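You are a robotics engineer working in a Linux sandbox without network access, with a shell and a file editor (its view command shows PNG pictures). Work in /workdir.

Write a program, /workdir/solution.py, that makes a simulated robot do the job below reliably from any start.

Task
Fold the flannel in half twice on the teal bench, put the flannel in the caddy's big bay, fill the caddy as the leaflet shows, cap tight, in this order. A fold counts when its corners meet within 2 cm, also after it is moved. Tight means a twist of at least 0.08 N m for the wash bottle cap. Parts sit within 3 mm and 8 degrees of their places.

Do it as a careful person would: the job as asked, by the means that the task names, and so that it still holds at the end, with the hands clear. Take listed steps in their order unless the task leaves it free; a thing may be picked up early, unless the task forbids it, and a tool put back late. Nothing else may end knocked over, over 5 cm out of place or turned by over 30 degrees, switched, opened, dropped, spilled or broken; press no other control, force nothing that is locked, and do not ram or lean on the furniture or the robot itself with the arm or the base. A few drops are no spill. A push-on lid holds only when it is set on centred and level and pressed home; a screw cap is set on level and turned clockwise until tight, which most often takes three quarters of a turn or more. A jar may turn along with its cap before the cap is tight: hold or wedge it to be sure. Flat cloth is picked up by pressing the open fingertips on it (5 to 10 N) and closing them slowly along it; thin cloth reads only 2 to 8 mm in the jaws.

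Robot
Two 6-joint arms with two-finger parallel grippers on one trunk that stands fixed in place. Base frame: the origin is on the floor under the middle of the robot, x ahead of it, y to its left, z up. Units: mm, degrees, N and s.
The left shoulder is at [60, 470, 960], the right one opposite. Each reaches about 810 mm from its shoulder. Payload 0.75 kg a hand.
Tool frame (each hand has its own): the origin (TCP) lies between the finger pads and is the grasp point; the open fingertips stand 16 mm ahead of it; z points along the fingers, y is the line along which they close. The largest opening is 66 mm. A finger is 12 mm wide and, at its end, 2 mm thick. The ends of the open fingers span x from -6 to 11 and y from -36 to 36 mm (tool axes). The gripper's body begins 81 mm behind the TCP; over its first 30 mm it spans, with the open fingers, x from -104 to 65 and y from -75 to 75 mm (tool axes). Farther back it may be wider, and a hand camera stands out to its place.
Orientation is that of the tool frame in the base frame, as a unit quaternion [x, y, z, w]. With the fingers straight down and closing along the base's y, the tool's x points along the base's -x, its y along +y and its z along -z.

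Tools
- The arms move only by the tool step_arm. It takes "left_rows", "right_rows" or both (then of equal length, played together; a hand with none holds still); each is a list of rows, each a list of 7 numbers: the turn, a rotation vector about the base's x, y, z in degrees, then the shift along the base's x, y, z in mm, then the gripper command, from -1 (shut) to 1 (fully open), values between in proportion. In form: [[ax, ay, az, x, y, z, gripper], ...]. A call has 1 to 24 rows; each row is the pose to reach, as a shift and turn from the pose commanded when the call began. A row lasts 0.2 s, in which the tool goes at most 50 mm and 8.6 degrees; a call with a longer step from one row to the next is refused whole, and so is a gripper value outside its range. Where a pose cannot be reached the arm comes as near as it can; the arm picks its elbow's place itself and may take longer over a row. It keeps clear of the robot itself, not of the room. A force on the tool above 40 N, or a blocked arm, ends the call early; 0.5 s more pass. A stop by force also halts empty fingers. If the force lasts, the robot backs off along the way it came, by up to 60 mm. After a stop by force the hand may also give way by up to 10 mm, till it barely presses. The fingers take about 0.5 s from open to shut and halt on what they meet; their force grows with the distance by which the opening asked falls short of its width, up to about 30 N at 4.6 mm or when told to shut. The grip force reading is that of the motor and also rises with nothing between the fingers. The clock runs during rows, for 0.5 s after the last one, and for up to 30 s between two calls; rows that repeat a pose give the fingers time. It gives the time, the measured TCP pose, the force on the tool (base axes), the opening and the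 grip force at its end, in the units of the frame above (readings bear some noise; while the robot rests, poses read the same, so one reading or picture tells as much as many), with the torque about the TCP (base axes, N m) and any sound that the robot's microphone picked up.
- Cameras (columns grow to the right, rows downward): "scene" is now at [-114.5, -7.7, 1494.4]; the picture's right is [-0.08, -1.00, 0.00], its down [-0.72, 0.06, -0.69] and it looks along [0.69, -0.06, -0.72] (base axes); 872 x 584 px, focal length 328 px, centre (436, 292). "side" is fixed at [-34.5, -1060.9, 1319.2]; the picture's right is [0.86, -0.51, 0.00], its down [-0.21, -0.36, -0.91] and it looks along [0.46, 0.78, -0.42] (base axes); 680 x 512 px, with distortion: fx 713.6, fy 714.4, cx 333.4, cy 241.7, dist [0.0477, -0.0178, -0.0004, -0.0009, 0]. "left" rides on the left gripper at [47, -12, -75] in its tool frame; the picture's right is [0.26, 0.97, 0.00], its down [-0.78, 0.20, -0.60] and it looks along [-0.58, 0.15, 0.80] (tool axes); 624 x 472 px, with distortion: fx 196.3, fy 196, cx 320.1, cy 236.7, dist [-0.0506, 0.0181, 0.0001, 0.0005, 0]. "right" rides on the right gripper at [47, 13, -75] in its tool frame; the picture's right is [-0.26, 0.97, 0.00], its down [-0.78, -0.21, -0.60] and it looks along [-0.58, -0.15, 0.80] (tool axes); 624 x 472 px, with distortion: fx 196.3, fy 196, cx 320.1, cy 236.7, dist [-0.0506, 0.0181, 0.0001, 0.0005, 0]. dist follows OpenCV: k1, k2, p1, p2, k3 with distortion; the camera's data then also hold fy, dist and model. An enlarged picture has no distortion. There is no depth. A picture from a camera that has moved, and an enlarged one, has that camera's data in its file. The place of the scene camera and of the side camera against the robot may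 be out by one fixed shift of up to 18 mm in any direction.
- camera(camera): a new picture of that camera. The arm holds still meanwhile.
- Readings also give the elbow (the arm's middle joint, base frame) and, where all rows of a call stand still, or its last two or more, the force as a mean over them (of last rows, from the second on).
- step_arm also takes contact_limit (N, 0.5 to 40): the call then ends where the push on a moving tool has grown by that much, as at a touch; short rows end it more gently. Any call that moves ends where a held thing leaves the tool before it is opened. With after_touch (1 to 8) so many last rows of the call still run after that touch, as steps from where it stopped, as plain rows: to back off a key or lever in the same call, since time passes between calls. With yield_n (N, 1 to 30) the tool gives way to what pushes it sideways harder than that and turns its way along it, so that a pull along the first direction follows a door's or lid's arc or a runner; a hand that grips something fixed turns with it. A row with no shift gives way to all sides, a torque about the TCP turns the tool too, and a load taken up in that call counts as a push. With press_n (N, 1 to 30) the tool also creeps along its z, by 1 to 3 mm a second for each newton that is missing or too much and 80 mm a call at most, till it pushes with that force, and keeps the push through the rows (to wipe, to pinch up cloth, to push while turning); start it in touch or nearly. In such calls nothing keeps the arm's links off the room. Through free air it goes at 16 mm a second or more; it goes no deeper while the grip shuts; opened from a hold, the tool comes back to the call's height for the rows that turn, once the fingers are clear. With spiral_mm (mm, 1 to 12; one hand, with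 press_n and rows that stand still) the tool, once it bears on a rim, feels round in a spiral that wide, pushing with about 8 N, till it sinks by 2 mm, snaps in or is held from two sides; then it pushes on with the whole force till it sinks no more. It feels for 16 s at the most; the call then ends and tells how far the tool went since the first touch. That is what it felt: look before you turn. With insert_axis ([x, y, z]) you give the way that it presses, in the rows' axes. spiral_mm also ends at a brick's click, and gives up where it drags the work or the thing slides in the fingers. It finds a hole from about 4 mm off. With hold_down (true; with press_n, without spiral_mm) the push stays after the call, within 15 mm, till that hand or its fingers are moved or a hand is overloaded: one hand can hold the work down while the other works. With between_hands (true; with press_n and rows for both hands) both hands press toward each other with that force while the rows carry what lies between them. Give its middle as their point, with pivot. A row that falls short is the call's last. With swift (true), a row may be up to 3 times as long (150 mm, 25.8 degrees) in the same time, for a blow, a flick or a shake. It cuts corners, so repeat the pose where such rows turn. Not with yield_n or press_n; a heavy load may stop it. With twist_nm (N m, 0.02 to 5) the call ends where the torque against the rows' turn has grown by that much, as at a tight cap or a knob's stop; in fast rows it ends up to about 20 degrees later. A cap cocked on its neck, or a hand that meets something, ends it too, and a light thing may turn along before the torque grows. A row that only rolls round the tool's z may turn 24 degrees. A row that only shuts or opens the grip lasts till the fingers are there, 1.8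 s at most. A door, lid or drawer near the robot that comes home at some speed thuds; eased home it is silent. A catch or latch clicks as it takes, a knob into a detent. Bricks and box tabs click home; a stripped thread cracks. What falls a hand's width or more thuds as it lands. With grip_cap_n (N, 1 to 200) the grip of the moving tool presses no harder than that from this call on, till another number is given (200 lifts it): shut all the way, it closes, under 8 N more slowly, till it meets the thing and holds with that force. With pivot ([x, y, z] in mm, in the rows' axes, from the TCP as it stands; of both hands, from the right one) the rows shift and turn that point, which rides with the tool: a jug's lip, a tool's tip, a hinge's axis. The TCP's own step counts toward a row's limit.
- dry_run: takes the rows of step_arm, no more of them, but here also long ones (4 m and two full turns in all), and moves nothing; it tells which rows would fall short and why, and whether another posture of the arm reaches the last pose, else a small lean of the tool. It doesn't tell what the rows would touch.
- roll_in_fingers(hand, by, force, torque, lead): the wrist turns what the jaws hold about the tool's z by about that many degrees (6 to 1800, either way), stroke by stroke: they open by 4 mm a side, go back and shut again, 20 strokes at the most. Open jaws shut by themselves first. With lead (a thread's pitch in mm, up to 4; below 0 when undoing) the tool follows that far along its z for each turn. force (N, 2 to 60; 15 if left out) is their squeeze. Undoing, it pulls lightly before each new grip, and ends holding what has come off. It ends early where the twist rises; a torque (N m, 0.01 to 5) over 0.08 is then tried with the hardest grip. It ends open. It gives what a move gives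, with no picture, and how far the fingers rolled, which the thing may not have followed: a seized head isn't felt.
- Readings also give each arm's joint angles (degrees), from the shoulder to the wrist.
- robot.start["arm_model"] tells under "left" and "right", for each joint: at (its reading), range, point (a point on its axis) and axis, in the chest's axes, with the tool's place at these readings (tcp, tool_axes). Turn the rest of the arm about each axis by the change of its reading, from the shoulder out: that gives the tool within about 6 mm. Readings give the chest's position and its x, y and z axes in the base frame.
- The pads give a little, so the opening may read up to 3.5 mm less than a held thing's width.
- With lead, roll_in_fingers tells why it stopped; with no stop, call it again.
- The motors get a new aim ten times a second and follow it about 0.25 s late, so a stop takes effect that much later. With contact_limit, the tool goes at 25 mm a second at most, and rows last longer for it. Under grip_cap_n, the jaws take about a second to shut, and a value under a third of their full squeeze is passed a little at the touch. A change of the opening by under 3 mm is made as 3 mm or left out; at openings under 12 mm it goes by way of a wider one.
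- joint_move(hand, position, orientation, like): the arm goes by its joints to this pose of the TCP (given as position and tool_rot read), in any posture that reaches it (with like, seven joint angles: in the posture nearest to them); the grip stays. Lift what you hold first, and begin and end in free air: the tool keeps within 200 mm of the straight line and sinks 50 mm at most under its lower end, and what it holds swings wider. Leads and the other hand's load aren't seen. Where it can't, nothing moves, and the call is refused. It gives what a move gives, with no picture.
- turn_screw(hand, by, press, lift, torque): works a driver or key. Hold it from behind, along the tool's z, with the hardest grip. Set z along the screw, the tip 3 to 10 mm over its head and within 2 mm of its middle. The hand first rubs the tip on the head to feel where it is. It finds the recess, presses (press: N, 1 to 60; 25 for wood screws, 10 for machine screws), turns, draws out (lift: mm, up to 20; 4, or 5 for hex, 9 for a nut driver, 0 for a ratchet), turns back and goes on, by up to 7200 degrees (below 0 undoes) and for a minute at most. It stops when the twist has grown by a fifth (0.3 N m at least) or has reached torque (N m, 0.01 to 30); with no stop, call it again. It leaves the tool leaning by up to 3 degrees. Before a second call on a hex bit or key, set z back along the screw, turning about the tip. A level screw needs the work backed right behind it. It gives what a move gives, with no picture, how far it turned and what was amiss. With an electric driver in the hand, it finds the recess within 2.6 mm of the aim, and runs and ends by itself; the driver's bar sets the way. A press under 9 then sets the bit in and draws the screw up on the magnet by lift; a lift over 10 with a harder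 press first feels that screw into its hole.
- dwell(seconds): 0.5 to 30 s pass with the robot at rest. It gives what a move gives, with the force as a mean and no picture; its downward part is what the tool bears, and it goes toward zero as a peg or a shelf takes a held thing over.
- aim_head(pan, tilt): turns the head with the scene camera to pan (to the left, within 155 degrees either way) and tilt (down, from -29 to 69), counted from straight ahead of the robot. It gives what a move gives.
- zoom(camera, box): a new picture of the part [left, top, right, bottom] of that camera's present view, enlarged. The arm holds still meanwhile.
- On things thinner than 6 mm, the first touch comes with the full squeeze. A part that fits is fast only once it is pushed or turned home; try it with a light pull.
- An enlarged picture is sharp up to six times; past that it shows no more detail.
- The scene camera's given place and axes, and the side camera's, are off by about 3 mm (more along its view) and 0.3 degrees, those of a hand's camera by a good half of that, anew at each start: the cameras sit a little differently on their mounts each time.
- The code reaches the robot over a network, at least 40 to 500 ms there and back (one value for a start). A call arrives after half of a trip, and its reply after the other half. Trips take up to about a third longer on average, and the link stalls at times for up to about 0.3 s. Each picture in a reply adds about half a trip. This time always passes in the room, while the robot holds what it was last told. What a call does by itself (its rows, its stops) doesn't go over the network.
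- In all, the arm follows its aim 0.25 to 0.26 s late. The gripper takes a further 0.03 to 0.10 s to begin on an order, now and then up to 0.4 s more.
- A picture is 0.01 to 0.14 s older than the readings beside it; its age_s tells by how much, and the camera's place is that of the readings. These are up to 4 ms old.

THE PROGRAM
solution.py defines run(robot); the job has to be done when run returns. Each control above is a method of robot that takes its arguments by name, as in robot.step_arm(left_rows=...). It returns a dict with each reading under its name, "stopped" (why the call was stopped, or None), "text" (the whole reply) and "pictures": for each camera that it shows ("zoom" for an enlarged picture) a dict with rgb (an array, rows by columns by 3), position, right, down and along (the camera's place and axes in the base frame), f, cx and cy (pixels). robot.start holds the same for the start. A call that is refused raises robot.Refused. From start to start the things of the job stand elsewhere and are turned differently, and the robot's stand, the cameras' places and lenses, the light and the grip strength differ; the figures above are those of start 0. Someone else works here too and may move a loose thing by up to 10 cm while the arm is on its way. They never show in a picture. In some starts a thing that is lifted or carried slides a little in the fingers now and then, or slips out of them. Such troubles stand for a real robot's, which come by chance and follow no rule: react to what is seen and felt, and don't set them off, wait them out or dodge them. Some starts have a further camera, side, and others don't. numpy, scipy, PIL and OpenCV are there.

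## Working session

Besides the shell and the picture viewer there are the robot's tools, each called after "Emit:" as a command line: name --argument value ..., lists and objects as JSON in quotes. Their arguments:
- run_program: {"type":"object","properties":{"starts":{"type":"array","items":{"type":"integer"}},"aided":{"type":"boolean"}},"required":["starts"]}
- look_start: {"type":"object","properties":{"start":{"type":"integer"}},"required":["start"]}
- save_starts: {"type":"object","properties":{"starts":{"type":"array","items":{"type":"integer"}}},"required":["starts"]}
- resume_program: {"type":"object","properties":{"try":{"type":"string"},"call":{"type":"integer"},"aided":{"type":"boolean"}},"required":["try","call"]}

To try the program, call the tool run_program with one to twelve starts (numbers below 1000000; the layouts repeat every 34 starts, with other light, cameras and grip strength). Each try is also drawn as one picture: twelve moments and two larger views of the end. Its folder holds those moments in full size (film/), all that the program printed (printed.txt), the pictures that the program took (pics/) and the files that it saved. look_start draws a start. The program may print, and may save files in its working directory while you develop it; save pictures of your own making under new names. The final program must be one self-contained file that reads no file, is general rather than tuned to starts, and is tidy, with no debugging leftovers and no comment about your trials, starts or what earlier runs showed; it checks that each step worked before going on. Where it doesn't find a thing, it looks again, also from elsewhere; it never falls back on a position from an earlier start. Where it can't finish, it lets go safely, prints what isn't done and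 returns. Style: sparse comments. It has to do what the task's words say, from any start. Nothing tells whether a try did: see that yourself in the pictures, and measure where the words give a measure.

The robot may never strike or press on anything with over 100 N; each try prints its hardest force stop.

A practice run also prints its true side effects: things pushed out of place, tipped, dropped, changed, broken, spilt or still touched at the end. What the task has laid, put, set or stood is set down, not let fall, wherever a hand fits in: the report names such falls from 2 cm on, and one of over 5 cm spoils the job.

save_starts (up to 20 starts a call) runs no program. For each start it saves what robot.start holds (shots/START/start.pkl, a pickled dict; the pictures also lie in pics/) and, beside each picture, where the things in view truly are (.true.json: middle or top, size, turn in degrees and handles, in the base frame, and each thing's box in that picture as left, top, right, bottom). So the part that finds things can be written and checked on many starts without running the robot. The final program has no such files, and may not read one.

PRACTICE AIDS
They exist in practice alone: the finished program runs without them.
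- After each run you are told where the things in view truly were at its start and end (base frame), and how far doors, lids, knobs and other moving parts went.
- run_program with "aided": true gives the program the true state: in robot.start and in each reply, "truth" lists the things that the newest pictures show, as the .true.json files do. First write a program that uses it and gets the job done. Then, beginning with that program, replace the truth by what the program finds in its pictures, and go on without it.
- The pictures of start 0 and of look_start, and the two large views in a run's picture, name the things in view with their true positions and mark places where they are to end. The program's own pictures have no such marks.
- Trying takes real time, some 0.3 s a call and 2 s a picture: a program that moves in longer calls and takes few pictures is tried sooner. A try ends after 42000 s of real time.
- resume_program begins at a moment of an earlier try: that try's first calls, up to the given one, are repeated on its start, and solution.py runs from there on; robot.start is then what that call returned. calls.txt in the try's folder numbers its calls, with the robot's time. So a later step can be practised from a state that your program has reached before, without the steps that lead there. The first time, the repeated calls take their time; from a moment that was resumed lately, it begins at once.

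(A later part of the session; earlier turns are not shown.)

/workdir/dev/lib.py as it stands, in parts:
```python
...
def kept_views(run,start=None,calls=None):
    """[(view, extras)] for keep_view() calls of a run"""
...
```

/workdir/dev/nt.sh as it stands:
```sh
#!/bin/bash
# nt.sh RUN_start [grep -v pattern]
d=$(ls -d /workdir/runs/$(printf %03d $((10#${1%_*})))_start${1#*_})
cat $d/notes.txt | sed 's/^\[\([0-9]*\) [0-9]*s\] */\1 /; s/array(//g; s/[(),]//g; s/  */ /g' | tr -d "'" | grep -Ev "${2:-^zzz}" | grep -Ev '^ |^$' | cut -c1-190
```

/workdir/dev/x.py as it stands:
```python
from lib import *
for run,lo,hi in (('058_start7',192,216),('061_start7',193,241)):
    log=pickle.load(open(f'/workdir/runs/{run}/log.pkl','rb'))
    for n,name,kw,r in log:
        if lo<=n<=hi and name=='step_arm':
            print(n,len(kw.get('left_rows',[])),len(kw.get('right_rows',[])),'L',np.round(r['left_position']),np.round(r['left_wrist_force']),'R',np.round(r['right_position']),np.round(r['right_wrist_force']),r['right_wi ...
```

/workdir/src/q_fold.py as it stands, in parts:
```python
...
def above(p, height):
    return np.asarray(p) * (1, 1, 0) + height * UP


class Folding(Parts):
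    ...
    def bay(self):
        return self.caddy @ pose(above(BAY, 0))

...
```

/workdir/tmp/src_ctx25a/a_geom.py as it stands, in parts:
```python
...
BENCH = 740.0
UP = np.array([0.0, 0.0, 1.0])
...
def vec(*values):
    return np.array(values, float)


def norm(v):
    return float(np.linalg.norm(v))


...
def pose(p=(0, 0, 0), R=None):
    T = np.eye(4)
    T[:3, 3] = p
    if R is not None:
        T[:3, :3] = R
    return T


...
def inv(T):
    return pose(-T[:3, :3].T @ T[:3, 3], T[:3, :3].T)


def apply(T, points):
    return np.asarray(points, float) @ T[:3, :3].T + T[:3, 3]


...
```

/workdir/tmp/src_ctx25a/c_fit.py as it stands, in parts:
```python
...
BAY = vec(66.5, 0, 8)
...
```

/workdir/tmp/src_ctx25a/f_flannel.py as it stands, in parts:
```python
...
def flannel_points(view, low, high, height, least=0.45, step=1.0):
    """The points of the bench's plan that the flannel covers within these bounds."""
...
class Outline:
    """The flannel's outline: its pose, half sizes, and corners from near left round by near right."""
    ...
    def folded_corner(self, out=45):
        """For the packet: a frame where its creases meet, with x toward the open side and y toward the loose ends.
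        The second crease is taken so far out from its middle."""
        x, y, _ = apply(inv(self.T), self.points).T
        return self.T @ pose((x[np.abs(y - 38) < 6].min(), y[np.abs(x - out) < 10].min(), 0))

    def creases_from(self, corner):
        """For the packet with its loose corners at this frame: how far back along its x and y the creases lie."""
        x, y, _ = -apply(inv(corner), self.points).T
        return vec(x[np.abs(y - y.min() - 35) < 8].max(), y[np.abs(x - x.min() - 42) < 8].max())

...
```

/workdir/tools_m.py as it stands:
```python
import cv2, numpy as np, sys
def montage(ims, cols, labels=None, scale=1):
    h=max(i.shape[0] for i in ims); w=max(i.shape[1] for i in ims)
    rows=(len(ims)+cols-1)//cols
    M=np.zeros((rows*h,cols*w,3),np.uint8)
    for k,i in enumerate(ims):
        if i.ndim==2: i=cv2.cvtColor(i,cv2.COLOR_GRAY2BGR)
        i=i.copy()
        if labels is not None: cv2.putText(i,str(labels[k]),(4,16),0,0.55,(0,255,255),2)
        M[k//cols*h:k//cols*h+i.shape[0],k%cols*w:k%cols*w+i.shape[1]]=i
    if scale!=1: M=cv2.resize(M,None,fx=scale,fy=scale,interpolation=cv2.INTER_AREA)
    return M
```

```bash
cd /workdir; cat dev/vx.sh; cat exp/z_base.py
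```

```text
#!/bin/bash
cd /workdir
cat > /tmp/x.py <<G
def experiment(job):
    revive(job); outline = job.packet(); peek(job, 'start'); corner = job.bay @ pose((92, 97, 0))
    $2
    job.let_be(); outline = job.packet(); peek(job, 'end'); note(outline.creases_from(corner))
G
cat exp/z_base.py /tmp/x.py > exp/z1.py; ./build.py exp/z1.py runs/$1
def revive(job):
    for arm in job.hands:
        arm.take(job.robot.start); arm.grip = arm.grip_for(arm.width if arm.width > 12 else 0); arm.rest(); arm.sync()
def peek(job, what):
    c = apply(job.bay, (92, 97, 0))
    v = job.scene(widened(c[None] + vec(-60, -50, 0), 100))
    keep_view(v, what=what)
    f = true_thing(job.robot, 'flannel'); b = true_thing(job.robot, "caddy's big bay")
    if b: job.tb = np.array(b[0]['top']) + (92, 97, 0)
    if f:
        P = np.array(f[0]['own_corners']) - job.tb
        note('PEEK', what, np.round(P[[0, 3, 2, 1]]).astype(int).tolist(), 'top', f[0]['top_z'] - 748, 'max %.0f' % np.linalg.norm(P[:, None] - P[None], axis=2).max())
def logged_drag(job):
    def drag(poses, spot, width):
        arm = job.right
        first, *way = (level_pose(arm, above(apply(T, spot), BAY[2] + 3), heading(T[:3, 1]) - 12) for T in poses)
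        job.set_on(arm, first, width); peek(job, 'on')
        for k, T in enumerate(way):
            arm.go(T, speed=40); peek(job, 's%d' % k)
        arm.go(shifted(arm.aim, 50 * UP), speed=60)
    job.drag = drag
def guarded(job, outline, row, before, after, at=(-18, -26), high=10, log=True):
    left, right = job.hands
    corner = job.bay @ pose((92, 97, 0))
    start = outline.folded_corner()
    free = apply(inv(start), outline.points)[:, 1].max() + 14
    hold = lambda T: level_pose(right, above(apply(T, (78, row, 0)), BAY[2] + 3), heading(T[:3, 1]) - 12)
    def way(stops, tag):
        Ts = [hold(corner @ flat_pose(-x, -(y if y > 50 else free + y), turn, 0)) for x, y, turn in stops]
        if not log: return right.go(*Ts, speed=40)
        for k, T in enumerate(Ts):
            right.go(T, speed=40); peek(job, '%s%d' % (tag, k))
            note('   lag', gap(T, right.T)[:3], right.value('wrist_force'))
    job.set_on(right, hold(start), 66)
    way(before, 'b')
    if at:
        G = tip_pose(left, above(apply(corner, (*at, 0)), BAY[2] + high), lean=30)
        note('guard', left.stretch(G), 180 - tilt_of(G))
        job.travel(shifted(G, 40 * UP), arm=left, width=0)
        left.go(shifted(G, 10 * UP), speed=60, trim=True)
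        left.go(G, speed=30, trim=True)
        note('guard tip', tip_height(left) - BAY[2], apply(inv(corner) @ left.T, (4, 0, TIP)))
        if log: peek(job, 'guard')
    way(after, 's')
    job.let_be2()
def let_be2(job):
    for arm in job.hands:
        if arm.aim[2, 3] < BENCH + 60: arm.go(arm.raised(arm.aim, 80), speed=60)
Job.let_be2 = let_be2
def corners(job, what, view=None):
    f = true_thing(job.robot, 'flannel')
    if f:
        P = np.array(f[0]['own_corners'])
        note('CORN', what, np.round(P[[0, 3, 2, 1]] - (0, 0, BENCH)).astype(int).tolist(), 'top', f[0]['top_z'] - BENCH, 'max %.0f' % np.linalg.norm(P[:, None] - P[None], axis=2).max())
def scoop2(job, arm, outline, along=68, dip=18, pin=None, deep=19, ends=((42, 20, 36), (46, 22, 0)), dip2=None, log=True):
    crease = outline.folded_corner(0)
    other = job.left if arm is job.right else job.right
    def at(inward, height, width, dip=dip):
        p = above(apply(crease, (along, inward, 0)), height)
        return level_pose(arm, p, outline.yaw, 6, outline.yaw + 5, dip, width)
    def look(what):
        if not log: return
        c = above(apply(crease, (along, 25, 0)), BENCH + 10)
        keep_view(arm.look(widened(c[None], 55)), what=what + ' hand')
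        keep_view(job.scene(widened(c[None], 110)), what=what); corners(job, what)
    if pin:
        job.set_on(other, tip_pose(other, above(apply(crease, (along, pin, 0)), 4), lean=35), 0, 3)
    job.set_on(arm, at(-12, 0, OPEN), OPEN, 2)
    arm.go(at(deep, 0, OPEN), speed=30)
    note('  tips', apply(inv(crease) @ arm.T, (4, -33, TIP)), tip_height(arm))
    d2 = dip if dip2 is None else dip2
    way = np.linspace((deep + 3, 2, 61, dip), (*ends[0], d2), 6)
    way = np.r_[way, np.linspace((*ends[0], d2), (*ends[1], d2), 6)]
    arm.follow([at(*stop) for stop in way], width=way[:, 2])
    if pin: job.rise(other, 80)
    arm.go(at(55, 50, 0, d2), speed=50); look('held')
    note('  crease', arm.width)
    return arm.width > 1.2
def nip(job, arm, outline, along=72, out=-10, W=38, dip=4, force=6):
    crease = outline.folded_corner(0)
    def at(inward, height, width, dip=dip):
        p = above(apply(crease, (along, inward, 0)), height)
        return level_pose(arm, p, outline.yaw, 6, outline.yaw + 5, dip, width)
    def look(what):
        c = above(apply(crease, (along, 25, 0)), BENCH + 10)
        keep_view(arm.look(widened(c[None], 55)), what=what + ' hand')
        keep_view(job.scene(widened(c[None], 110)), what=what); corners(job, what)
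    job.set_on(arm, at(out, 0, W), W, force); look('on')
    job.gather([arm], force); look('shut')
    note('  pinch', arm.width)
    arm.go(at(20, 22, 0, 10), at(45, 50, 0, 18), speed=50); look('held')
    note('  crease', arm.width)
    return arm.width > 1.2
def tuck(job, outline, along=105, way=((88, 22, 9), (70, 20, 9), (52, 16, 9)), log=True):
    arm = job.right
    corner = job.bay @ pose((92, 97, 0))
    x = apply(inv(corner) @ outline.folded_corner(), (along, 80, 0))[0]
    def at(drive, guard, high):
        width = drive - guard
        return level_pose(arm, above(apply(corner, (x, -drive, 0)), BAY[2] + 2), 0, 10, None, np.degrees(np.arcsin((high - 2) / width)), width)
    job.set_on(arm, at(*way[0]), way[0][0] - way[0][1], 4); peek(job, 'on')
    def tips(): note('   tips', [apply(inv(corner) @ arm.T, (4, s * arm.width / 2, TIP)) - (0, 0, BAY[2]) for s in (-1, 1)], 'lean', 180 - tilt_of(arm.T), arm.value('wrist_force'))
    tips()
    for a, b in zip(way, way[1:]):
        w = np.linspace(a, b, 5)[1:]
        arm.follow([at(*s) for s in w], width=w[:, 0] - w[:, 1]); peek(job, 't'); tips()
    keep_view(arm.look(widened(apply(corner, (-30, -30, 15))[None], 60)), what='hand')
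    arm.go(shifted(arm.aim, 50 * UP), speed=60)
def guarded1(job, outline, row=42, at=(-26, -23), first=(20, 44), lift=9, log=True):
    left, right = job.hands
    corner = job.bay @ pose((92, 97, 0))
    start = outline.folded_corner()
    free = apply(inv(start), outline.points)[:, 1].max() + 14
    hold = lambda T: level_pose(right, above(apply(T, (78, row, 0)), BAY[2] + 3), heading(T[:3, 1]) - 6, 20)
    def way(stops, tag):
        right.go(*[hold(corner @ flat_pose(-x, -y, turn, 0)) for x, y, turn in stops], speed=40)
        if log: peek(job, tag)
    job.set_on(right, hold(start), 66)
    way(((172, free, 0), (132, free, -2), (146, free, -1), (146, free - first[0], 0)), 'placed')
    job.set_on(left, tip_pose(left, above(apply(corner, (*at, 0)), BAY[2] + 3), yaw=20, lean=35), 0, 2)
    note('guard tip', 180 - tilt_of(left.T), apply(inv(corner) @ left.T, (4, 0, TIP)) - (0, 0, BAY[2]))
    way(((146, free - first[1], 1),), 'ruck')
    left.go(shifted(left.aim, lift * UP), speed=40)
    note('guard tip', apply(inv(corner) @ left.T, (4, 0, TIP)) - (0, 0, BAY[2]))
    if log: peek(job, 'lifted')
    way(((146, 111, 2),), 'deep')
    way(((146, 132, 0), (128, 132, -2), (137, SQUARED, 1)), 'last')
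    job.let_be2()
def guarded1b(job, outline, row=42, at=(-40, -20), first=(20, 44), log=True):
    left, right = job.hands
    corner = job.bay @ pose((92, 97, 0))
    start = outline.folded_corner()
    free = apply(inv(start), outline.points)[:, 1].max() + 14
    hold = lambda T: level_pose(right, above(apply(T, (78, row, 0)), BAY[2] + 3), heading(T[:3, 1]) - 6, 20)
    def way(stops, tag):
        right.go(*[hold(corner @ flat_pose(-x, -y, turn, 0)) for x, y, turn in stops], speed=40)
        if log: peek(job, tag)
    job.set_on(right, hold(start), 66)
    way(((168, free, 0), (168, free - first[0], 0)), 'placed')
    job.set_on(left, tip_pose(left, above(apply(corner, (*at, 0)), BAY[2] + 3), yaw=20, lean=35), 0, 2)
    note('guard tip', 180 - tilt_of(left.T), apply(inv(corner) @ left.T, (4, 0, TIP)) - (0, 0, BAY[2]))
    way(((168, free - first[1], 0),), 'ruck')
    left.go(shifted(left.aim, vec(0, 20, 50)), speed=40)
    way(((168, free - 8, 0),), 'lifted')
    way(((168, 111, 2),), 'deep')
    way(((160, 132, 0), (128, 132, -2), (137, SQUARED, 1)), 'last')
    job.let_be2()
def guarded2(job, outline, row=42, at=(-24, -18), first=36, log=True):
    left, right = job.hands
    corner = job.bay @ pose((92, 97, 0))
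    start = outline.folded_corner()
    free = apply(inv(start), outline.points)[:, 1].max() + 14
    note('free', free)
    hold = lambda T: level_pose(right, above(apply(T, (78, row, 0)), BAY[2] + 3), heading(T[:3, 1]) - 6, 20)
    def way(stops, tag):
        right.go(*[hold(corner @ flat_pose(-x, -y, turn, 0)) for x, y, turn in stops], speed=40)
        if log: peek(job, tag)
    def pat():
        G = tip_pose(left, above(apply(corner, (*at, 0)), BAY[2] + 3), yaw=20, lean=35)
        job.travel(shifted(G, vec(0, 12, 42)), arm=left, width=0)
        left.go(shifted(G, vec(0, 8, 22)), shifted(G, 12 * UP), speed=50, trim=True)
        job.press([left], 12, 2, 1)
        note('guard tip', 180 - tilt_of(left.T), apply(inv(corner) @ left.T, (4, 0, TIP)) - (0, 0, BAY[2]))
        left.go(shifted(left.aim, vec(0, 8, 40)), speed=60)
        if log: peek(job, 'lifted')
    job.set_on(right, hold(start), 66)
    way(((172, free, 0), (132, free, -2), (146, free, -1), (146, free - first, 1)), 'placed')
    pat()
    way(((146, 111, 2),), 'deep')
    way(((146, 132, 0), (128, 132, -2), (137, SQUARED, 1)), 'last')
    pat()
    job.let_be2()
def wipe(job, x=-22, arm=None, way=((-4, 45), (-6, 26), (-16, 14), (-20, 8))):
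    corner = job.bay @ pose((92, 97, 0))
    arm = arm or min(job.hands, key=lambda arm: norm(apply(corner, (x, 10, 0)) - arm.shoulder))
    def at(y, z):
        p = above(apply(corner, (x, y, 0)), BAY[2] + z)
        return level_pose(arm, p, arm.bearing(p), 10)
    job.travel(at(*way[0]), arm=arm, width=0)
    arm.go(at(way[0][0], 36), speed=40, trim=True)
    arm.go(*(at(*s) for s in way[1:]), speed=40, trim=True)
    job.press([arm], 5, 2, 1)
    note('wipe tip', arm.side, 180 - tilt_of(arm.T), apply(inv(corner) @ arm.T, (4, 0, TIP)) - (0, 0, BAY[2]))
    peek(job, 'wiped')
    arm.go(shifted(arm.aim, 50 * UP), speed=60)
```

```bash
cd /workdir
dev/vx.sh 212_start2043/ck_inside.pkl 'logged_drag(job); start = outline.folded_corner(); q = apply(inv(start), outline.points); free = q[:, 1].max() + 14; note("notch", q.max(0), q.max(0)[:2].sum() - (q[:, 0] + q[:, 1]).max()); stops = ((172, free, 0), (168, 111, 2), (168, free, 0), (132, free, -2), (146, free, -1), (146, 111, 2), (146, 132, 0), (128, 132, -2), (137, SQUARED, 1)); job.drag([start] + [corner @ flat_pose(-x, -y, turn, 0) for x, y, turn in stops], (78, 42, 0), 66)'
```

```text
resume at call 208
2504 lines
```

Emit:
resume_program --try "212_start2043" --call 208 --aided true

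```text
start 2043: the program ran to its end; ended at 469 s after 31 calls; force stops 0; side effects: none; picture: runs/213_start2043/film.png
truly, at the start (base frame, mm): flannel middle [491.0, 261.0, 741.0], its own corners [[360.0, 440.0, 741.0], [314.0, 141.0, 741.0], [613.0, 89.0, 741.0], [659.0, 388.0, 743.0]], 100% lying open; teal bench top [620.0, 80.0, 740.0], turned -90.0 degrees; caddy's big bay top [551.0, -70.0, 748.0], turned -90.0 degrees; velvet record brush middle [344.0, -290.0, 758.0], turned 174.0 degrees; record wash bottle middle [439.0, -342.0, 780.0], turned -13.0 degrees; record weight middle [504.0, -406.0, 758.0], turned -84.0 degrees; spindle adapter middle [714.0, -255.0, 749.0], turned 42.0 degrees; spindle adapter middle [501.0, -245.0, 749.0], turned -79.0 degrees; stylus brush middle [508.0, -315.0, 760.0], turned -99.0 degrees; wash bottle cap middle [394.0, -219.0, 749.0], turned 13.0 degrees; record care caddy middle [485.0, -70.0, 761.0], turned -90.0 degrees; brush stand middle [595.0, -235.0, 749.0], turned -180.0 degrees
truly, at the end (base frame, mm): flannel middle [574.0, -36.0, 756.0], its own corners [[643.0, 10.0, 749.0], [634.0, 26.0, 750.0], [633.0, 26.0, 749.0], [635.0, 25.0, 749.0]], 24% lying open; teal bench top [620.0, 80.0, 740.0], turned -90.0 degrees; caddy's big bay top [552.0, -70.0, 748.0], turned -90.0 degrees; velvet record brush middle [344.0, -290.0, 758.0], turned 174.0 degrees; record wash bottle middle [439.0, -342.0, 780.0], turned -13.0 degrees; record weight middle [504.0, -406.0, 758.0], turned -84.0 degrees; spindle adapter middle [714.0, -255.0, 749.0], turned 42.0 degrees; spindle adapter middle [501.0, -245.0, 749.0], turned -79.0 degrees; stylus brush middle [508.0, -315.0, 760.0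], turned -99.0 degrees; wash bottle cap middle [394.0, -219.0, 749.0], turned 13.0 degrees
```

```bash
cd /workdir/dev && ./nt.sh 213_2043 'settle|follow|press'
```

```text
211 packet [[-84.0 55.0] [-56.0 -87.0] [92.0 -64.0] [39.0 81.0]] [165.25 156.22] 13.11 45.00
211 TRUE packet [[634 -6 9] [598 18 10] [597 17 9] [603 13 9]] top 36.00 AB 36 DC 2 max 44
212 PEEK start [[-15 -40 1] [-46 -21 1] [-52 -17 1] [-51 -16 2]] top 28.00 max 44
212 notch [162.14 147.01 0. ] 29.80
216 PEEK on [[-16 -40 1] [-47 -20 1] [-53 -17 1] [-52 -15 2]] top 24.00 max 44
218 PEEK s0 [[-10 -44 1] [-39 -21 1] [-44 -17 1] [-42 -16 2]] top 26.00 max 43
220 PEEK s1 [[-7 -13 6] [-35 -2 1] [-39 -1 1] [-38 -1 3]] top 36.00 max 35
222 PEEK s2 [[-4 -37 1] [-33 -17 1] [-36 -13 1] [-35 -13 2]] top 26.00 max 40
224 PEEK s3 [[-1 -36 1] [-12 -17 1] [-14 -13 1] [-13 -13 2]] top 26.00 max 26
226 PEEK s4 [[-1 -36 1] [-12 -20 1] [-15 -16 1] [-13 -16 2]] top 27.00 max 24
228 PEEK s5 [[-1 -17 1] [-14 -2 1] [-16 -1 1] [-15 -1 2]] top 33.00 max 22
230 PEEK s6 [[-1 -17 1] [-15 -2 1] [-17 -1 1] [-16 -1 3]] top 25.00 max 23
232 PEEK s7 [[-1 -17 1] [-9 -2 1] [-11 -1 1] [-10 -1 2]] top 27.00 max 19
234 PEEK s8 [[-1 -17 1] [-9 -2 1] [-11 -1 1] [-10 -1 2]] top 29.00 max 19
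238 packet [[-66.0 91.0] [-32.0 -34.0] [109.0 -26.0] [90.0 94.0]] [175.67 131.22] 6.73 45.00
238 TRUE packet [[649 17 9] [640 33 10] [639 33 9] [641 32 9]] top 38.00 AB 17 DC 1 max 19
239 PEEK end [[-1 -17 1] [-9 -2 1] [-11 -1 1] [-10 -1 2]] top 30.00 max 19
239 [133.84 119.18]
239 END wall 91.94 cpu 2.37
```

```bash
cd /workdir/dev && cat kv.py; cat lib.py | head -50; cat top.py; ls ../runs/212_start2043 | head -30
```

```text
# kv.py RUN_start cols width calls...   montage of kept views
from lib import *
r,s=sys.argv[1].split('_'); cols,w=int(sys.argv[2]),int(sys.argv[3])
sel=sys.argv[4:]
calls=[int(a) for a in sel if a.isdigit()] or None; whats=[a for a in sel if not a.isdigit()]
ims=[];names=[]
for v,k in kept_views(int(r),int(s),calls):
    if whats and k.get('what') not in whats: continue
    im=bgr(v.rgb)
    for key,col in (('guess',(255,0,0)),('seen',(0,255,0)),('marks',(0,255,255)),('ends',(255,0,255)),('lines',(255,255,255))):
        p=k.get(key)
        if p is not None and np.shape(p)[-1]==3:
            for u in v.project(np.reshape(p,(-1,3))): cv2.circle(im,tuple(int(a) for a in u),1 if key=='lines' else 4,col,-1)
    ims.append(cv2.resize(im,(w,int(w*.7)),interpolation=cv2.INTER_AREA)); names.append(k['file'][-7:-4]+' '+str(k.get('what')))
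save(montage(ims,cols,names,1.0)); print(len(ims))
import sys,glob,os,json,pickle,time
sys.path.insert(0,'/workdir')
from tools_m import montage
for _f in sorted(glob.glob('/workdir/src/[a-y]_*.py')): exec(compile(open(_f).read(),_f,'exec'))
np.set_printoptions(linewidth=200,suppress=True,precision=2)
def load_pic(path):
    d=json.load(open(path[:-4]+'.json')); d['rgb']=np.ascontiguousarray(cv2.imread(path)[...,::-1]); return d
def shot(k): return pickle.load(open(f'/workdir/shots/{k}/start.pkl','rb'))
def truth(k):
    T={}
    for f in glob.glob(f'/workdir/shots/{k}/pics/*.true.json'):
        for th in json.load(open(f))['things']: T[(th['name'],tuple(th.get('centre',th.get('top'))))]=th
    return list(T.values())
def save(im,name='a'): cv2.imwrite(f'/workdir/tmp/{name}.png',im)
def bgr(a): return np.ascontiguousarray(np.clip(a,0,255).astype(np.uint8)[...,::-1])
def dots(view,px,K=2,box=None,im=None,col=(255,255,255)):
    box=np.array(box if box is not None else [0,0,*view.size]).astype(int)
    if im is None: im=cv2.resize(bgr(view.rgb[box[1]:box[3],box[0]:box[2]]),None,fx=K,fy=K,interpolation=cv2.INTER_CUBIC)
    for u in px: cv2.circle(im,tuple(int(a) for a in (u-box[:2]+.5)*K),1,col,-1)
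    return im
def note(*a): print(*a)
def load_log(run):
    d=glob.glob(f'/workdir/runs/{run:03d}_*')[0]
    return d,pickle.load(open(d+'/log.pkl','rb'))
def keep_view(*a,**k): pass
def checkpoint(*a): pass
def cloth_note(*a,**k): pass
class Fake:
    pass
def run_dir(run,start=None): return sorted(glob.glob(f'/workdir/runs/{run:03d}_*'+('start%d'%start if start is not None else '')))[0]
def kept_views(run,start=None,calls=None):
    """[(view, extras)] for keep_view() calls of a run"""
    d=run_dir(run,start); pics={}
    for f in glob.glob(d+'/pics/*.png'):
        j=json.load(open(f[:-4]+'.json')); pics[f]=j
    out=[]
    for f in sorted(glob.glob(d+'/view_*.pkl')):
        if calls is not None and int(f[-7:-4]) not in calls: continue
        k=pickle.load(open(f,'rb')); v=View.__new__(View); v.__dict__.update(k.pop('view')[1])
        if 'jpg' in v.__dict__:
            import zlib
            v.rgb=cv2.imdecode(v.__dict__.pop('jpg'),1); v.hidden=np.unpackbits(np.frombuffer(zlib.decompress(v.hidden),np.uint8))[:v.rgb[...,0].size].reshape(v.rgb.shape[:2])>0
        if 'rgb' not in v.__dict__:
            g=min(pics,key=lambda g:norm(np.array(pics[g]['position'])-v.told[:3,3])+abs(pics[g]['f']-v.f[0])+abs(pics[g]['cx']-.5-v.c[0]))
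            v.rgb=np.ascontiguousarray(cv2.imread(g)[...,::-1])
        if 'hidden' not in v.__dict__: v.hidden=np.zeros(v.rgb.shape[:2],bool)
        k['file']=f; out.append((v,k))
    return out
"""top.py cols RUN_start:calls|whats ...: plan views (z=12) aligned on true corner B, 2 px/mm, with a 20 mm scale"""
from lib import *
cols=int(sys.argv[1]); ims=[];names=[]
for a in sys.argv[2:]:
    rs,sel=a.split(':'); r,s=rs.split('_'); sel=sel.split(',')
    calls=[int(x) for x in sel if x.isdigit()] or None; whats=[x for x in sel if not x.isdigit()]
    for v,k in kept_views(int(r),int(s),calls):
        if whats and k.get('what') not in whats: continue
        t=[t for t in k.get('truth') or [] if t['name']=='flannel'][0]; P=np.array(t['own_corners']); B=P[3]
        K=2; ys=B[1]+35-np.arange(0,220*K)/K; xs=B[0]+35-np.arange(0,220*K)/K
        X,Y=np.meshgrid(xs,ys,indexing='ij'); pts=np.stack([X,Y,np.full(X.shape,B[2]+8)],-1)
        px=v.project(pts).astype(np.float32); im=cv2.remap(bgr(v.rgb),px[...,0],px[...,1],cv2.INTER_CUBIC)
        for i in range(0,200,20): cv2.line(im,((35+i)*K,220*K-12),((35+i)*K,220*K),(255,255,255),1)
        for p,c in zip(P,[(0,255,0),(255,255,0),(255,0,255),(255,255,255)]): cv2.circle(im,(int((B[1]+35-p[1])*K),int((B[0]+35-p[0])*K)),2,c,-1)
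        ims.append(im); names.append(rs+' '+k['file'][-7:-4])
save(montage(ims,cols,names,1.0))
calls.txt
ck_beside.pkl
ck_cal.pkl
ck_fold1.pkl
ck_fold2.pkl
ck_hung1.pkl
ck_hung2.pkl
ck_inside.pkl
ck_placed1.pkl
ck_placed2.pkl
ck_squared.pkl
ck_stowed.pkl
ck_turned.pkl
film
film.png
log.pkl
notes.txt
pics
printed.txt
solution.py
view_032.pkl
view_045.pkl
view_049.pkl
view_050.pkl
view_057.pkl
view_058.pkl
view_059.pkl
view_061.pkl
view_070.pkl
view_085.pkl
```

```bash
cd /workdir/dev && grep -n "def checkpoint" -A22 harness.py; grep -n "def cloth_note" -A14 harness.py; cat fin.py
```

```text
39:def checkpoint(job, name):
40-    if _ROBOT[0] is None: return
41-    st = dict(call=job.robot.n, job=_plain(job.__dict__), left=_plain(job.left.__dict__), right=_plain(job.right.__dict__))
42-    name += '+' * sum(('CHECKPOINT ' + name) == l.split('] ', 1)[-1].rstrip('+') for l in _NOTES)
43-    pickle.dump(st, open('ck_%s.pkl' % name, 'wb')); note('CHECKPOINT', name)
44-def restore(robot, st):
45-    job = Job.__new__(Job); arms = {side: Arm.__new__(Arm) for side in ('left', 'right')}
46-    def back(o):
47-        if type(o) is tuple and len(o) > 1 and isinstance(o[0], str):
48-            if o[0] == '__arm__': return arms[o[1]]
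49-            if o[0] == '__view__':
50-                v = View.__new__(View); v.__dict__.update(o[1]); v.hidden = np.zeros(v.size[::-1].astype(int), bool); return v
51-            if o[0] == '__obj__':
52-                c = globals()[o[1]]; v = c.__new__(c); v.__dict__.update(back(o[2])); return v
53-        if isinstance(o, dict): return {k: back(v) for k, v in o.items()}
54-        if type(o) in (list, tuple): return type(o)(back(v) for v in o)
55-        return o
56-    for side, a in arms.items(): a.adrift = False; a.push = 0.0; a.__dict__.update(back(st[side])); a.robot = robot; a.limits[2, 0] = 19 * DEG
57-    job.__dict__.update(back(st['job'])); job.robot = robot
58-    job.__dict__.setdefault('area', job.caddy[:3, 3].copy())
59-    if isinstance(job.leaflet, Solid): job.leaflet = inv(job.leaflet.back) @ pose((-87, 0, 0))
60-    job.__dict__.setdefault('load', None)
61-    job.__dict__.setdefault('parts', [Part(name) for name in KINDS for _ in range(2 if name == 'adapter' else 1)])
84:def cloth_note(job, view, what, **more):
85-    keep_view(view, what=what, **more)
86-    f = true_thing(job.robot, 'flannel'); c = true_thing(job.robot, 'record care caddy')
87-    if c: job.off = np.r_[job.caddy[:2, 3] - c[0]['centre'][:2], 0]
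88-    if not f: return
89-    P = np.array(f[0]['own_corners']) + getattr(job, 'off', 0) - UP * BENCH
90-    D = np.linalg.norm(P[:, None] - P[None], axis=2)
91-    note('   TRUE', what, np.round(P).astype(int).tolist(), 'top', f[0]['top_z'] - BENCH, 'AB %.0f DC %.0f max %.0f' % (D[0, 3], D[1, 2], D.max()))
92-def _stopped(self, *a):
93-    Exception.__init__(self, *a); note('STOPPED', *a)
94-Stopped.__init__ = _stopped
# fin.py RUN.. : in-bay looks: near edge / nose as seen, true gaps of the corners from the bay's corner
from lib import *
import re,ast
for a in sys.argv[1:]:
  for d in sorted(glob.glob('/workdir/runs/%s'%(a.replace('_','_start') if '_' in a else a+'_*'))):
    t=open(d+'/notes.txt').read(); r,s=re.findall(r'(\d+)_start(\d+)',d)[0]
    for n,name in re.findall(r'\[(\d+) \d+s\] CHECKPOINT (inside\+*|stowed)\n',t)[:5]:
        st=pickle.load(open(d+'/ck_%s.pkl'%name,'rb')); C=st['job']['caddy']; bay=C@pose(above(BAY,0)); corner=bay@pose((92,97,0))
        P=np.array(ast.literal_eval(re.search(r'\[%s \d+s\] +TRUE packet (\[\[.*\]\])'%n,t)[1]),float)
        for v,k in kept_views(int(r),int(s),[int(n)]):
            v.hidden[:]=False
            pts=flannel_points(v,bay[:3,3]+vec(-300,-115,0),bay[:3,3]+vec(135,450,0),12,.65); x,y,_=apply(inv(corner),pts).T
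            print(r,s,name,'near %.0f nose %.0f far %.0f left %.0f'%(x[abs(y+35)<8].min(initial=0),y[abs(x+35)<8].min(initial=0),x[abs(y+15)<8].max(initial=-99),y[abs(x+25)<12].max(initial=-99)),(apply(inv(corner),P+UP*BENCH)[[0,3,2,1]]-(0,0,9)).round().astype(int).tolist())
```

```bash
cd /workdir/dev && cat > bays.py <<'EOF'
# bays.py RUN.. : caches the in-bay outlines (bay frame) with the true corners in tmp/bays.pkl
from lib import *
import re,ast
out=[]
for a in sys.argv[1:]:
  for d in sorted(glob.glob('/workdir/runs/%s_*'%a)):
    if not os.path.exists(d+'/ck_inside.pkl'): continue
    t=open(d+'/notes.txt').read(); r,s=re.findall(r'(\d+)_start(\d+)',d)[0]
    cks=[(int(n),name) for n,name in re.findall(r'\[(\d+) \d+s\] CHECKPOINT (inside\+*|stowed)\n',t)]
    for n,what,P,top in re.findall(r'\[(\d+) \d+s\] +TRUE (packet|knocked) (\[\[.*\]\]) top (\S+)',t):
        n=int(n)
        if n<cks[0][0] or n>cks[-1][0]: continue
        k=max(i for i,c in enumerate(cks) if c[0]<=n) if what=='packet' else min(i for i,c in enumerate(cks) if c[0]>=n)
        st=pickle.load(open(d+'/ck_%s.pkl'%cks[k][1],'rb')); bay=st['job']['caddy']@pose(above(BAY,0))
        for v,kk in kept_views(int(r),int(s),[n]):
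            v.hidden[:]=False
            pts=flannel_points(v,bay[:3,3]+vec(-300,-115,0),bay[:3,3]+vec(135,450,0),12,.65)
            out.append(dict(run=r+'_'+s,n=n,what=what,k=k,bay=bay,pts=apply(inv(bay),pts).astype('f4'),P=apply(inv(bay),np.array(ast.literal_eval(P),float)+UP*BENCH)[[0,3,2,1]],top=float(top)))
pickle.dump(out,open('/workdir/tmp/bays.pkl','wb')); print(len(out))
EOF
python3 bays.py 168 176 185 212; cat > /tmp/a.py <<'EOF'
from lib import *
B=pickle.load(open('/workdir/tmp/bays.pkl','rb'))
for b in B:
    if b['k']==0:
        o=Outline(b['pts']+UP*BENCH); S=o.folded_corner(); x,y,_=apply(inv(S),o.points).T; Q=apply(inv(S),b['P']+UP*BENCH)
        e=x[y>70].max()
        print(b['run'].ljust(9),'L%3d W%3d notch%3d'%(y.max(),e,e+y.max()-(x+y).max()),'Lb',[int(y[x>e-t].max()) for t in (8,14)],'true L',Q[:,1].round().astype(int),'W',Q[:,0].round().astype(int))
EOF
python3 - < /tmp/a.py
```

```text
147
168_0     L149 W137 notch  7 Lb [148, 149] true L [140 149 150 147] W [141 134 126 129]
168_14    L155 W149 notch 11 Lb [148, 148] true L [142 154 146 147] W [146 131 146 145]
168_15    L161 W132 notch  7 Lb [157, 161] true L [154 159 161 133] W [120 106 103 110]
168_16    L157 W151 notch 16 Lb [147, 148] true L [138 121 146 143] W [146 144 149 150]
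168_2     L164 W142 notch  5 Lb [160, 160] true L [141 149 161 137] W [145 139 130 140]
168_27    L147 W156 notch 17 Lb [132, 142] true L [131 140 145 144] W [160 147 143 143]
168_5     L151 W163 notch 16 Lb [137, 147] true L [134 148 143 145] W [168 153 151 150]
168_6     L150 W132 notch 13 Lb [143, 146] true L [117 126 144 145] W [135 125 124 124]
168_7     L150 W141 notch  9 Lb [146, 146] true L [137 141 146 144] W [144 140 137 138]
168_9     L155 W147 notch 15 Lb [147, 150] true L [147 149 144 142] W [146 139 145 146]
176_1     L143 W141 notch 13 Lb [137, 138] true L [124 127 136 138] W [141 140 137 136]
176_10    L147 W146 notch  6 Lb [146, 146] true L [142 145 146 147] W [151 142 137 140]
176_11    L149 W135 notch  2 Lb [148, 148] true L [147 137 134 129] W [140 135 131 133]
176_12    L142 W145 notch 12 Lb [137, 138] true L [129 135 137 137] W [142 142 136 135]
176_13    L146 W145 notch 12 Lb [138, 138] true L [130 119 137 138] W [146 142 145 144]
176_17    L147 W150 notch  7 Lb [144, 144] true L [140 147 142 142] W [141 132 146 147]
176_19    L147 W137 notch  5 Lb [145, 146] true L [137 146 145 144] W [140 136 133 135]
176_21    L146 W155 notch 20 Lb [133, 133] true L [122 132 128 132] W [146 137 151 150]
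176_25    L143 W150 notch 15 Lb [129, 130] true L [128 137 141 142] W [146 130 130 131]
176_3     L160 W150 notch 17 Lb [145, 155] true L [122 121 154 143] W [140 134 144 150]
176_4     L150 W131 notch 10 Lb [144, 145] true L [136 145 142 143] W [134 126 128 128]
176_8     L150 W148 notch 17 Lb [138, 138] true L [130 124 138 137] W [149 138 145 146]
185_1025  L147 W148 notch 10 Lb [140, 142] true L [140 147 140 139] W [142 134 147 147]
185_1035  L166 W142 notch 19 Lb [145, 159] true L [116 140 160 155] W [147 133 136 134]
185_1038  L178 W154 notch 29 Lb [100, 154] true L [ 98 126 162 165] W [153 124 140 139]
185_1042  L148 W144 notch  8 Lb [145, 146] true L [136 144 148 144] W [146 136 132 141]
185_1042  L131 W156 notch  9 Lb [128, 128] true L [124 125 125 126] W [137 129 125 135]
212_2040  L152 W144 notch 14 Lb [144, 144] true L [135 123 144 139] W [140 141 140 141]
212_2041  L146 W158 notch 12 Lb [140, 141] true L [132 141 145 144] W [162 156 143 144]
212_2042  L149 W156 notch 17 Lb [137, 137] true L [143 143 136 137] W [143 137 153 152]
212_2043  L147 W162 notch 29 Lb [114, 115] true L [111 137 142 143] W [167 141 136 137]
212_2045  L169 W162 notch 29 Lb [129, 129] true L [165 168 126 125] W [143 133 164 164]
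212_2047  L149 W142 notch 13 Lb [142, 147] true L [136 142 147 146] W [145 138 130 130]
212_2048  L148 W152 notch  7 Lb [145, 145] true L [140 148 145 145] W [144 131 144 144]
212_2054  L148 W156 notch 10 Lb [141, 142] true L [142 131 140 136] W [145 142 154 153]
212_2057  L143 W149 notch  4 Lb [143, 143] true L [130 142 139 143] W [146 130 145 145]
212_2060  L151 W144 notch  6 Lb [148, 149] true L [148 148 149 148] W [144 135 137 142]
212_2065  L150 W145 notch 11 Lb [145, 145] true L [144 145 145 144] W [147 142 141 143]
212_2067  L147 W141 notch  5 Lb [146, 146] true L [142 146 145 146] W [146 139 132 134]
```

```bash
cd /workdir/dev && cat > /tmp/a.py <<'EOF'
from lib import *
B=pickle.load(open('/workdir/tmp/bays.pkl','rb'))
rows=[]
for b in B:
    if b['k']>0 and (b['what']=='knocked' or not b['run'].startswith('212')):
        o=Outline(b['pts']+UP*BENCH); x,y,_=b['pts'].T; P=b['P']; c=pose((92,97,BENCH))
        m=norm(P[:,None]-P[None],axis=2).max()
        rows.append(((x+y).max(),'%-9s k%d s%3d s2 %3d xl%3d yf%3d cre%s top%d m%2d z%s top %s'%(b['run'],b['k'],(x+y).max(),(x/2+y).max(),x[y>90].max(initial=0),y[x>75].max(initial=0),o.creases_from(c).round().astype(int),b['top'],m,P[:,2].round().astype(int),(P[3,:2]-(92,97)).round().astype(int))))
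for _,r in sorted(rows)[::-1]: print(r)
EOF
python3 - < /tmp/a.py
```

```text
Traceback (most recent call last):
  File "<stdin>", line 7, in <module>
TypeError: norm() got an unexpected keyword argument 'axis'
```

```bash
cd /workdir/dev && sed -i 's/m=norm(/m=np.linalg.norm(/' /tmp/a.py && python3 - < /tmp/a.py
```

```text
212_2042  k3 s217 s2 154 xl126 yf 96 cre[141 133] top43 m35 z[ 9 11  9 27] top [22 -5]
176_3     k2 s213 s2 154 xl119 yf 95 cre[140 123] top43 m 4 z[ 9 12  9 12] top [-1 -1]
176_3     k1 s211 s2 153 xl121 yf 97 cre[142 131] top43 m11 z[ 9 14  9 19] top [ 0 -1]
212_2042  k2 s210 s2 144 xl 37 yf 89 cre[140 152] top44 m33 z[ 9 11 11 32] top [ 22 -16]
168_6     k2 s209 s2 152 xl114 yf 96 cre[146 119] top42 m20 z[10 23  9  9] top [-7 -1]
212_2042  k4 s204 s2 147 xl110 yf 98 cre[139 129] top43 m36 z[ 9 11  9 11] top [ 30 -10]
212_2041  k1 s204 s2 150 xl110 yf 97 cre[138 132] top39 m20 z[ 9 10 27 29] top [-1  0]
185_1042  k2 s203 s2 150 xl112 yf 98 cre[142 122] top48 m10 z[ 9  9  9 12] top [-1 -1]
185_1035  k1 s203 s2 148 xl112 yf 92 cre[140 124] top44 m 7 z[10  9  9 12] top [-8 -1]
168_0     k2 s202 s2 149 xl109 yf 97 cre[142 124] top37 m 7 z[ 9  9 11 14] top [-3  0]
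212_2057  k1 s202 s2 149 xl110 yf 98 cre[148 118] top38 m13 z[ 9  9 14 16] top [-2  0]
212_2045  k2 s202 s2 148 xl109 yf 98 cre[136 129] top40 m11 z[ 9  9 12 13] top [ 0 -2]
212_2042  k5 s201 s2 149 xl108 yf100 cre[145 131] top46 m36 z[ 9 12 14  7] top [ 27 -14]
168_16    k1 s200 s2 147 xl108 yf 96 cre[150 120] top37 m 8 z[ 9 15 10 11] top [-2 -1]
212_2042  k6 s199 s2 146 xl107 yf 97 cre[140 134] top41 m52 z[16 17 17  1] top [ 38 -28]
212_2048  k1 s199 s2 146 xl107 yf 96 cre[143 128] top36 m10 z[ 9  9 10 12] top [-1  0]
212_2060  k2 s199 s2 147 xl107 yf 97 cre[138 124] top43 m 5 z[ 9 10 12 14] top [-2  0]
176_13    k1 s199 s2 148 xl105 yf 97 cre[142 122] top36 m 8 z[ 9 13  9 10] top [-1  0]
168_15    k2 s198 s2 149 xl104 yf102 cre[140 123] top56 m18 z[ 9  9 11 25] top [-9  4]
212_2042  k7 s198 s2 146 xl106 yf 96 cre[141 130] top46 m53 z[11 13 13  1] top [ 40 -29]
212_2054  k1 s198 s2 144 xl106 yf 95 cre[147 118] top40 m 7 z[ 9 12  9 11] top [-3 -1]
212_2045  k5 s198 s2 146 xl106 yf 96 cre[144 128] top40 m12 z[18  9  9  9] top [ 0 -2]
212_2040  k1 s197 s2 147 xl106 yf 96 cre[145 124] top36 m 4 z[ 9 11 10 13] top [-2 -2]
212_2057  k3 s197 s2 146 xl104 yf 96 cre[143 128] top36 m13 z[ 9  9 13 15] top [-1  0]
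212_2048  k2 s197 s2 146 xl105 yf 96 cre[143 131] top33 m 7 z[ 9  9 10 12] top [-1  0]
176_19    k2 s197 s2 146 xl104 yf 96 cre[140 127] top36 m 4 z[ 9 10 12 13] top [-1 -1]
212_2045  k4 s197 s2 145 xl105 yf 96 cre[139 126] top45 m11 z[14  9  9  9] top [-1 -4]
176_1     k1 s197 s2 147 xl101 yf 98 cre[139 127] top36 m 5 z[ 9 11  9 11] top [-5 -1]
176_12    k1 s196 s2 146 xl102 yf 97 cre[149 128] top31 m 8 z[ 9  9 12 13] top [-8 -1]
212_2057  k2 s196 s2 146 xl105 yf 96 cre[146 126] top36 m13 z[ 9  9 12 14] top [-1  0]
176_8     k1 s196 s2 145 xl104 yf 95 cre[146 122] top36 m 5 z[ 9 10  9 10] top [-1  0]
176_25    k1 s195 s2 145 xl102 yf 95 cre[141 129] top32 m10 z[ 9  9 10 12] top [-9 -1]
212_2047  k1 s195 s2 145 xl104 yf 97 cre[132 123] top43 m11 z[ 9 11 12 14] top [-9  0]
212_2045  k3 s195 s2 143 xl103 yf 96 cre[137 129] top38 m11 z[9 9 9 9] top [ 0 -6]
168_14    k1 s194 s2 144 xl102 yf 95 cre[145 116] top43 m11 z[ 9  9  9 11] top [-1 -1]
168_27    k1 s194 s2 144 xl102 yf 96 cre[143 126] top35 m 9 z[12  9  9 11] top [-10  -1]
168_5     k1 s194 s2 143 xl101 yf 96 cre[139 121] top37 m11 z[ 9  9 17 19] top [-7 -1]
212_2041  k2 s193 s2 144 xl103 yf 95 cre[146 128] top32 m 8 z[ 9 10 13 14] top [-7 -2]
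212_2047  k2 s193 s2 143 xl102 yf 96 cre[134 125] top39 m 9 z[ 9  9 11 12] top [-7 -1]
212_2060  k1 s193 s2 143 xl102 yf 97 cre[144 136] top34 m 6 z[ 9 11 12 13] top [-2  0]
212_2048  k4 s193 s2 144 xl 99 yf 96 cre[136 143] top29 m10 z[ 9 15 12 14] top [-1  0]
212_2045  k1 s191 s2 143 xl100 yf 96 cre[152 132] top41 m21 z[ 9 11  9 11] top [ 0 -8]
212_2047  k3 s190 s2 141 xl100 yf 94 cre[130 121] top38 m10 z[11  9 10 12] top [-9 -1]
212_2042  k1 s190 s2 142 xl 98 yf 97 cre[148 128] top43 m 8 z[ 9 11 12 15] top [-5 -5]
168_0     k1 s190 s2 143 xl 98 yf 97 cre[152 126] top37 m14 z[ 9  9 10 11] top [-18   0]
176_21    k1 s189 s2 143 xl 98 yf 97 cre[142 126] top35 m 8 z[ 9  9  9 10] top [-1 -1]
185_1025  k2 s189 s2 141 xl 95 yf 95 cre[140 132] top42 m 7 z[ 9 15 10 12] top [-1  0]
212_2041  k3 s189 s2 142 xl 94 yf 96 cre[144 123] top37 m11 z[ 9 11 16 20] top [-7 -1]
212_2065  k2 s189 s2 142 xl 96 yf 95 cre[140 127] top43 m 5 z[ 9 10 12 14] top [ 0 -2]
212_2048  k5 s189 s2 142 xl 94 yf 96 cre[147 135] top31 m13 z[ 9  9 14 16] top [-1  0]
212_2048  k3 s189 s2 142 xl 94 yf 96 cre[135 142] top30 m 8 z[ 9 13 12 13] top [-1  0]
168_9     k1 s188 s2 142 xl 94 yf 96 cre[146 128] top46 m 5 z[ 9 10 11 12] top [ 0 -1]
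212_2060  k3 s188 s2 142 xl 94 yf 96 cre[137 130] top40 m 4 z[ 9 10 12 13] top [-1  0]
176_17    k1 s188 s2 141 xl 93 yf 96 cre[144 126] top40 m 9 z[ 9 10 10 12] top [ 0 -2]
212_2065  k1 s188 s2 141 xl 96 yf 95 cre[143 130] top40 m 4 z[ 9  9 11 13] top [ 0 -1]
212_2065  k3 s188 s2 141 xl 95 yf 95 cre[142 129] top38 m 4 z[ 9 10 12 13] top [ 0 -2]
168_16    k2 s188 s2 141 xl 96 yf 96 cre[139 138] top30 m22 z[ 9 11  9 11] top [-1 -1]
168_2     k1 s187 s2 140 xl 97 yf 96 cre[147 128] top42 m13 z[ 9 13  9 16] top [-1 -7]
176_4     k2 s187 s2 141 xl 94 yf 97 cre[136 122] top43 m 5 z[ 9  9 10 12] top [-1  0]
185_1025  k1 s186 s2 141 xl 93 yf 95 cre[144 135] top37 m 8 z[ 9 11  9 11] top [-1  0]
176_10    k1 s186 s2 140 xl 95 yf 96 cre[143 123] top43 m 8 z[ 9 10 12 14] top [-4 -1]
168_7     k1 s186 s2 141 xl 94 yf 97 cre[144 122] top35 m 5 z[ 9 11 11 13] top [-4 -1]
212_2043  k1 s185 s2 139 xl 95 yf 96 cre[132 118] top40 m26 z[ 9  9  9 11] top [-7 -2]
212_2067  k1 s185 s2 140 xl 92 yf 96 cre[139 117] top42 m12 z[ 9 11 12 17] top [-7 -2]
176_19    k1 s184 s2 140 xl 90 yf 96 cre[146 133] top36 m 5 z[ 9 10 12 13] top [-5 -1]
185_1038  k2 s184 s2 139 xl 91 yf 96 cre[146 126] top46 m26 z[9 9 9 9] top [-4 -2]
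168_6     k1 s183 s2 139 xl 92 yf 97 cre[150 135] top37 m23 z[ 9 21  9 11] top [-24  -1]
176_11    k1 s183 s2 139 xl 90 yf 96 cre[136 129] top37 m 6 z[ 9 10 12 13] top [-6 -3]
176_4     k1 s177 s2 137 xl 83 yf 96 cre[155 131] top33 m11 z[ 9 10 11 13] top [-14   0]
185_1038  k1 s175 s2 135 xl 84 yf 96 cre[153 121] top51 m24 z[9 9 9 9] top [-13  -2]
168_15    k1 s169 s2 131 xl 75 yf 90 cre[161 129] top49 m17 z[ 9  9 10 16] top [-28 -13]
185_1042  k1 s145 s2 111 xl  0 yf  0 cre[162 161] top37 m17 z[ 9  9 10 10] top [-22 -19]
```

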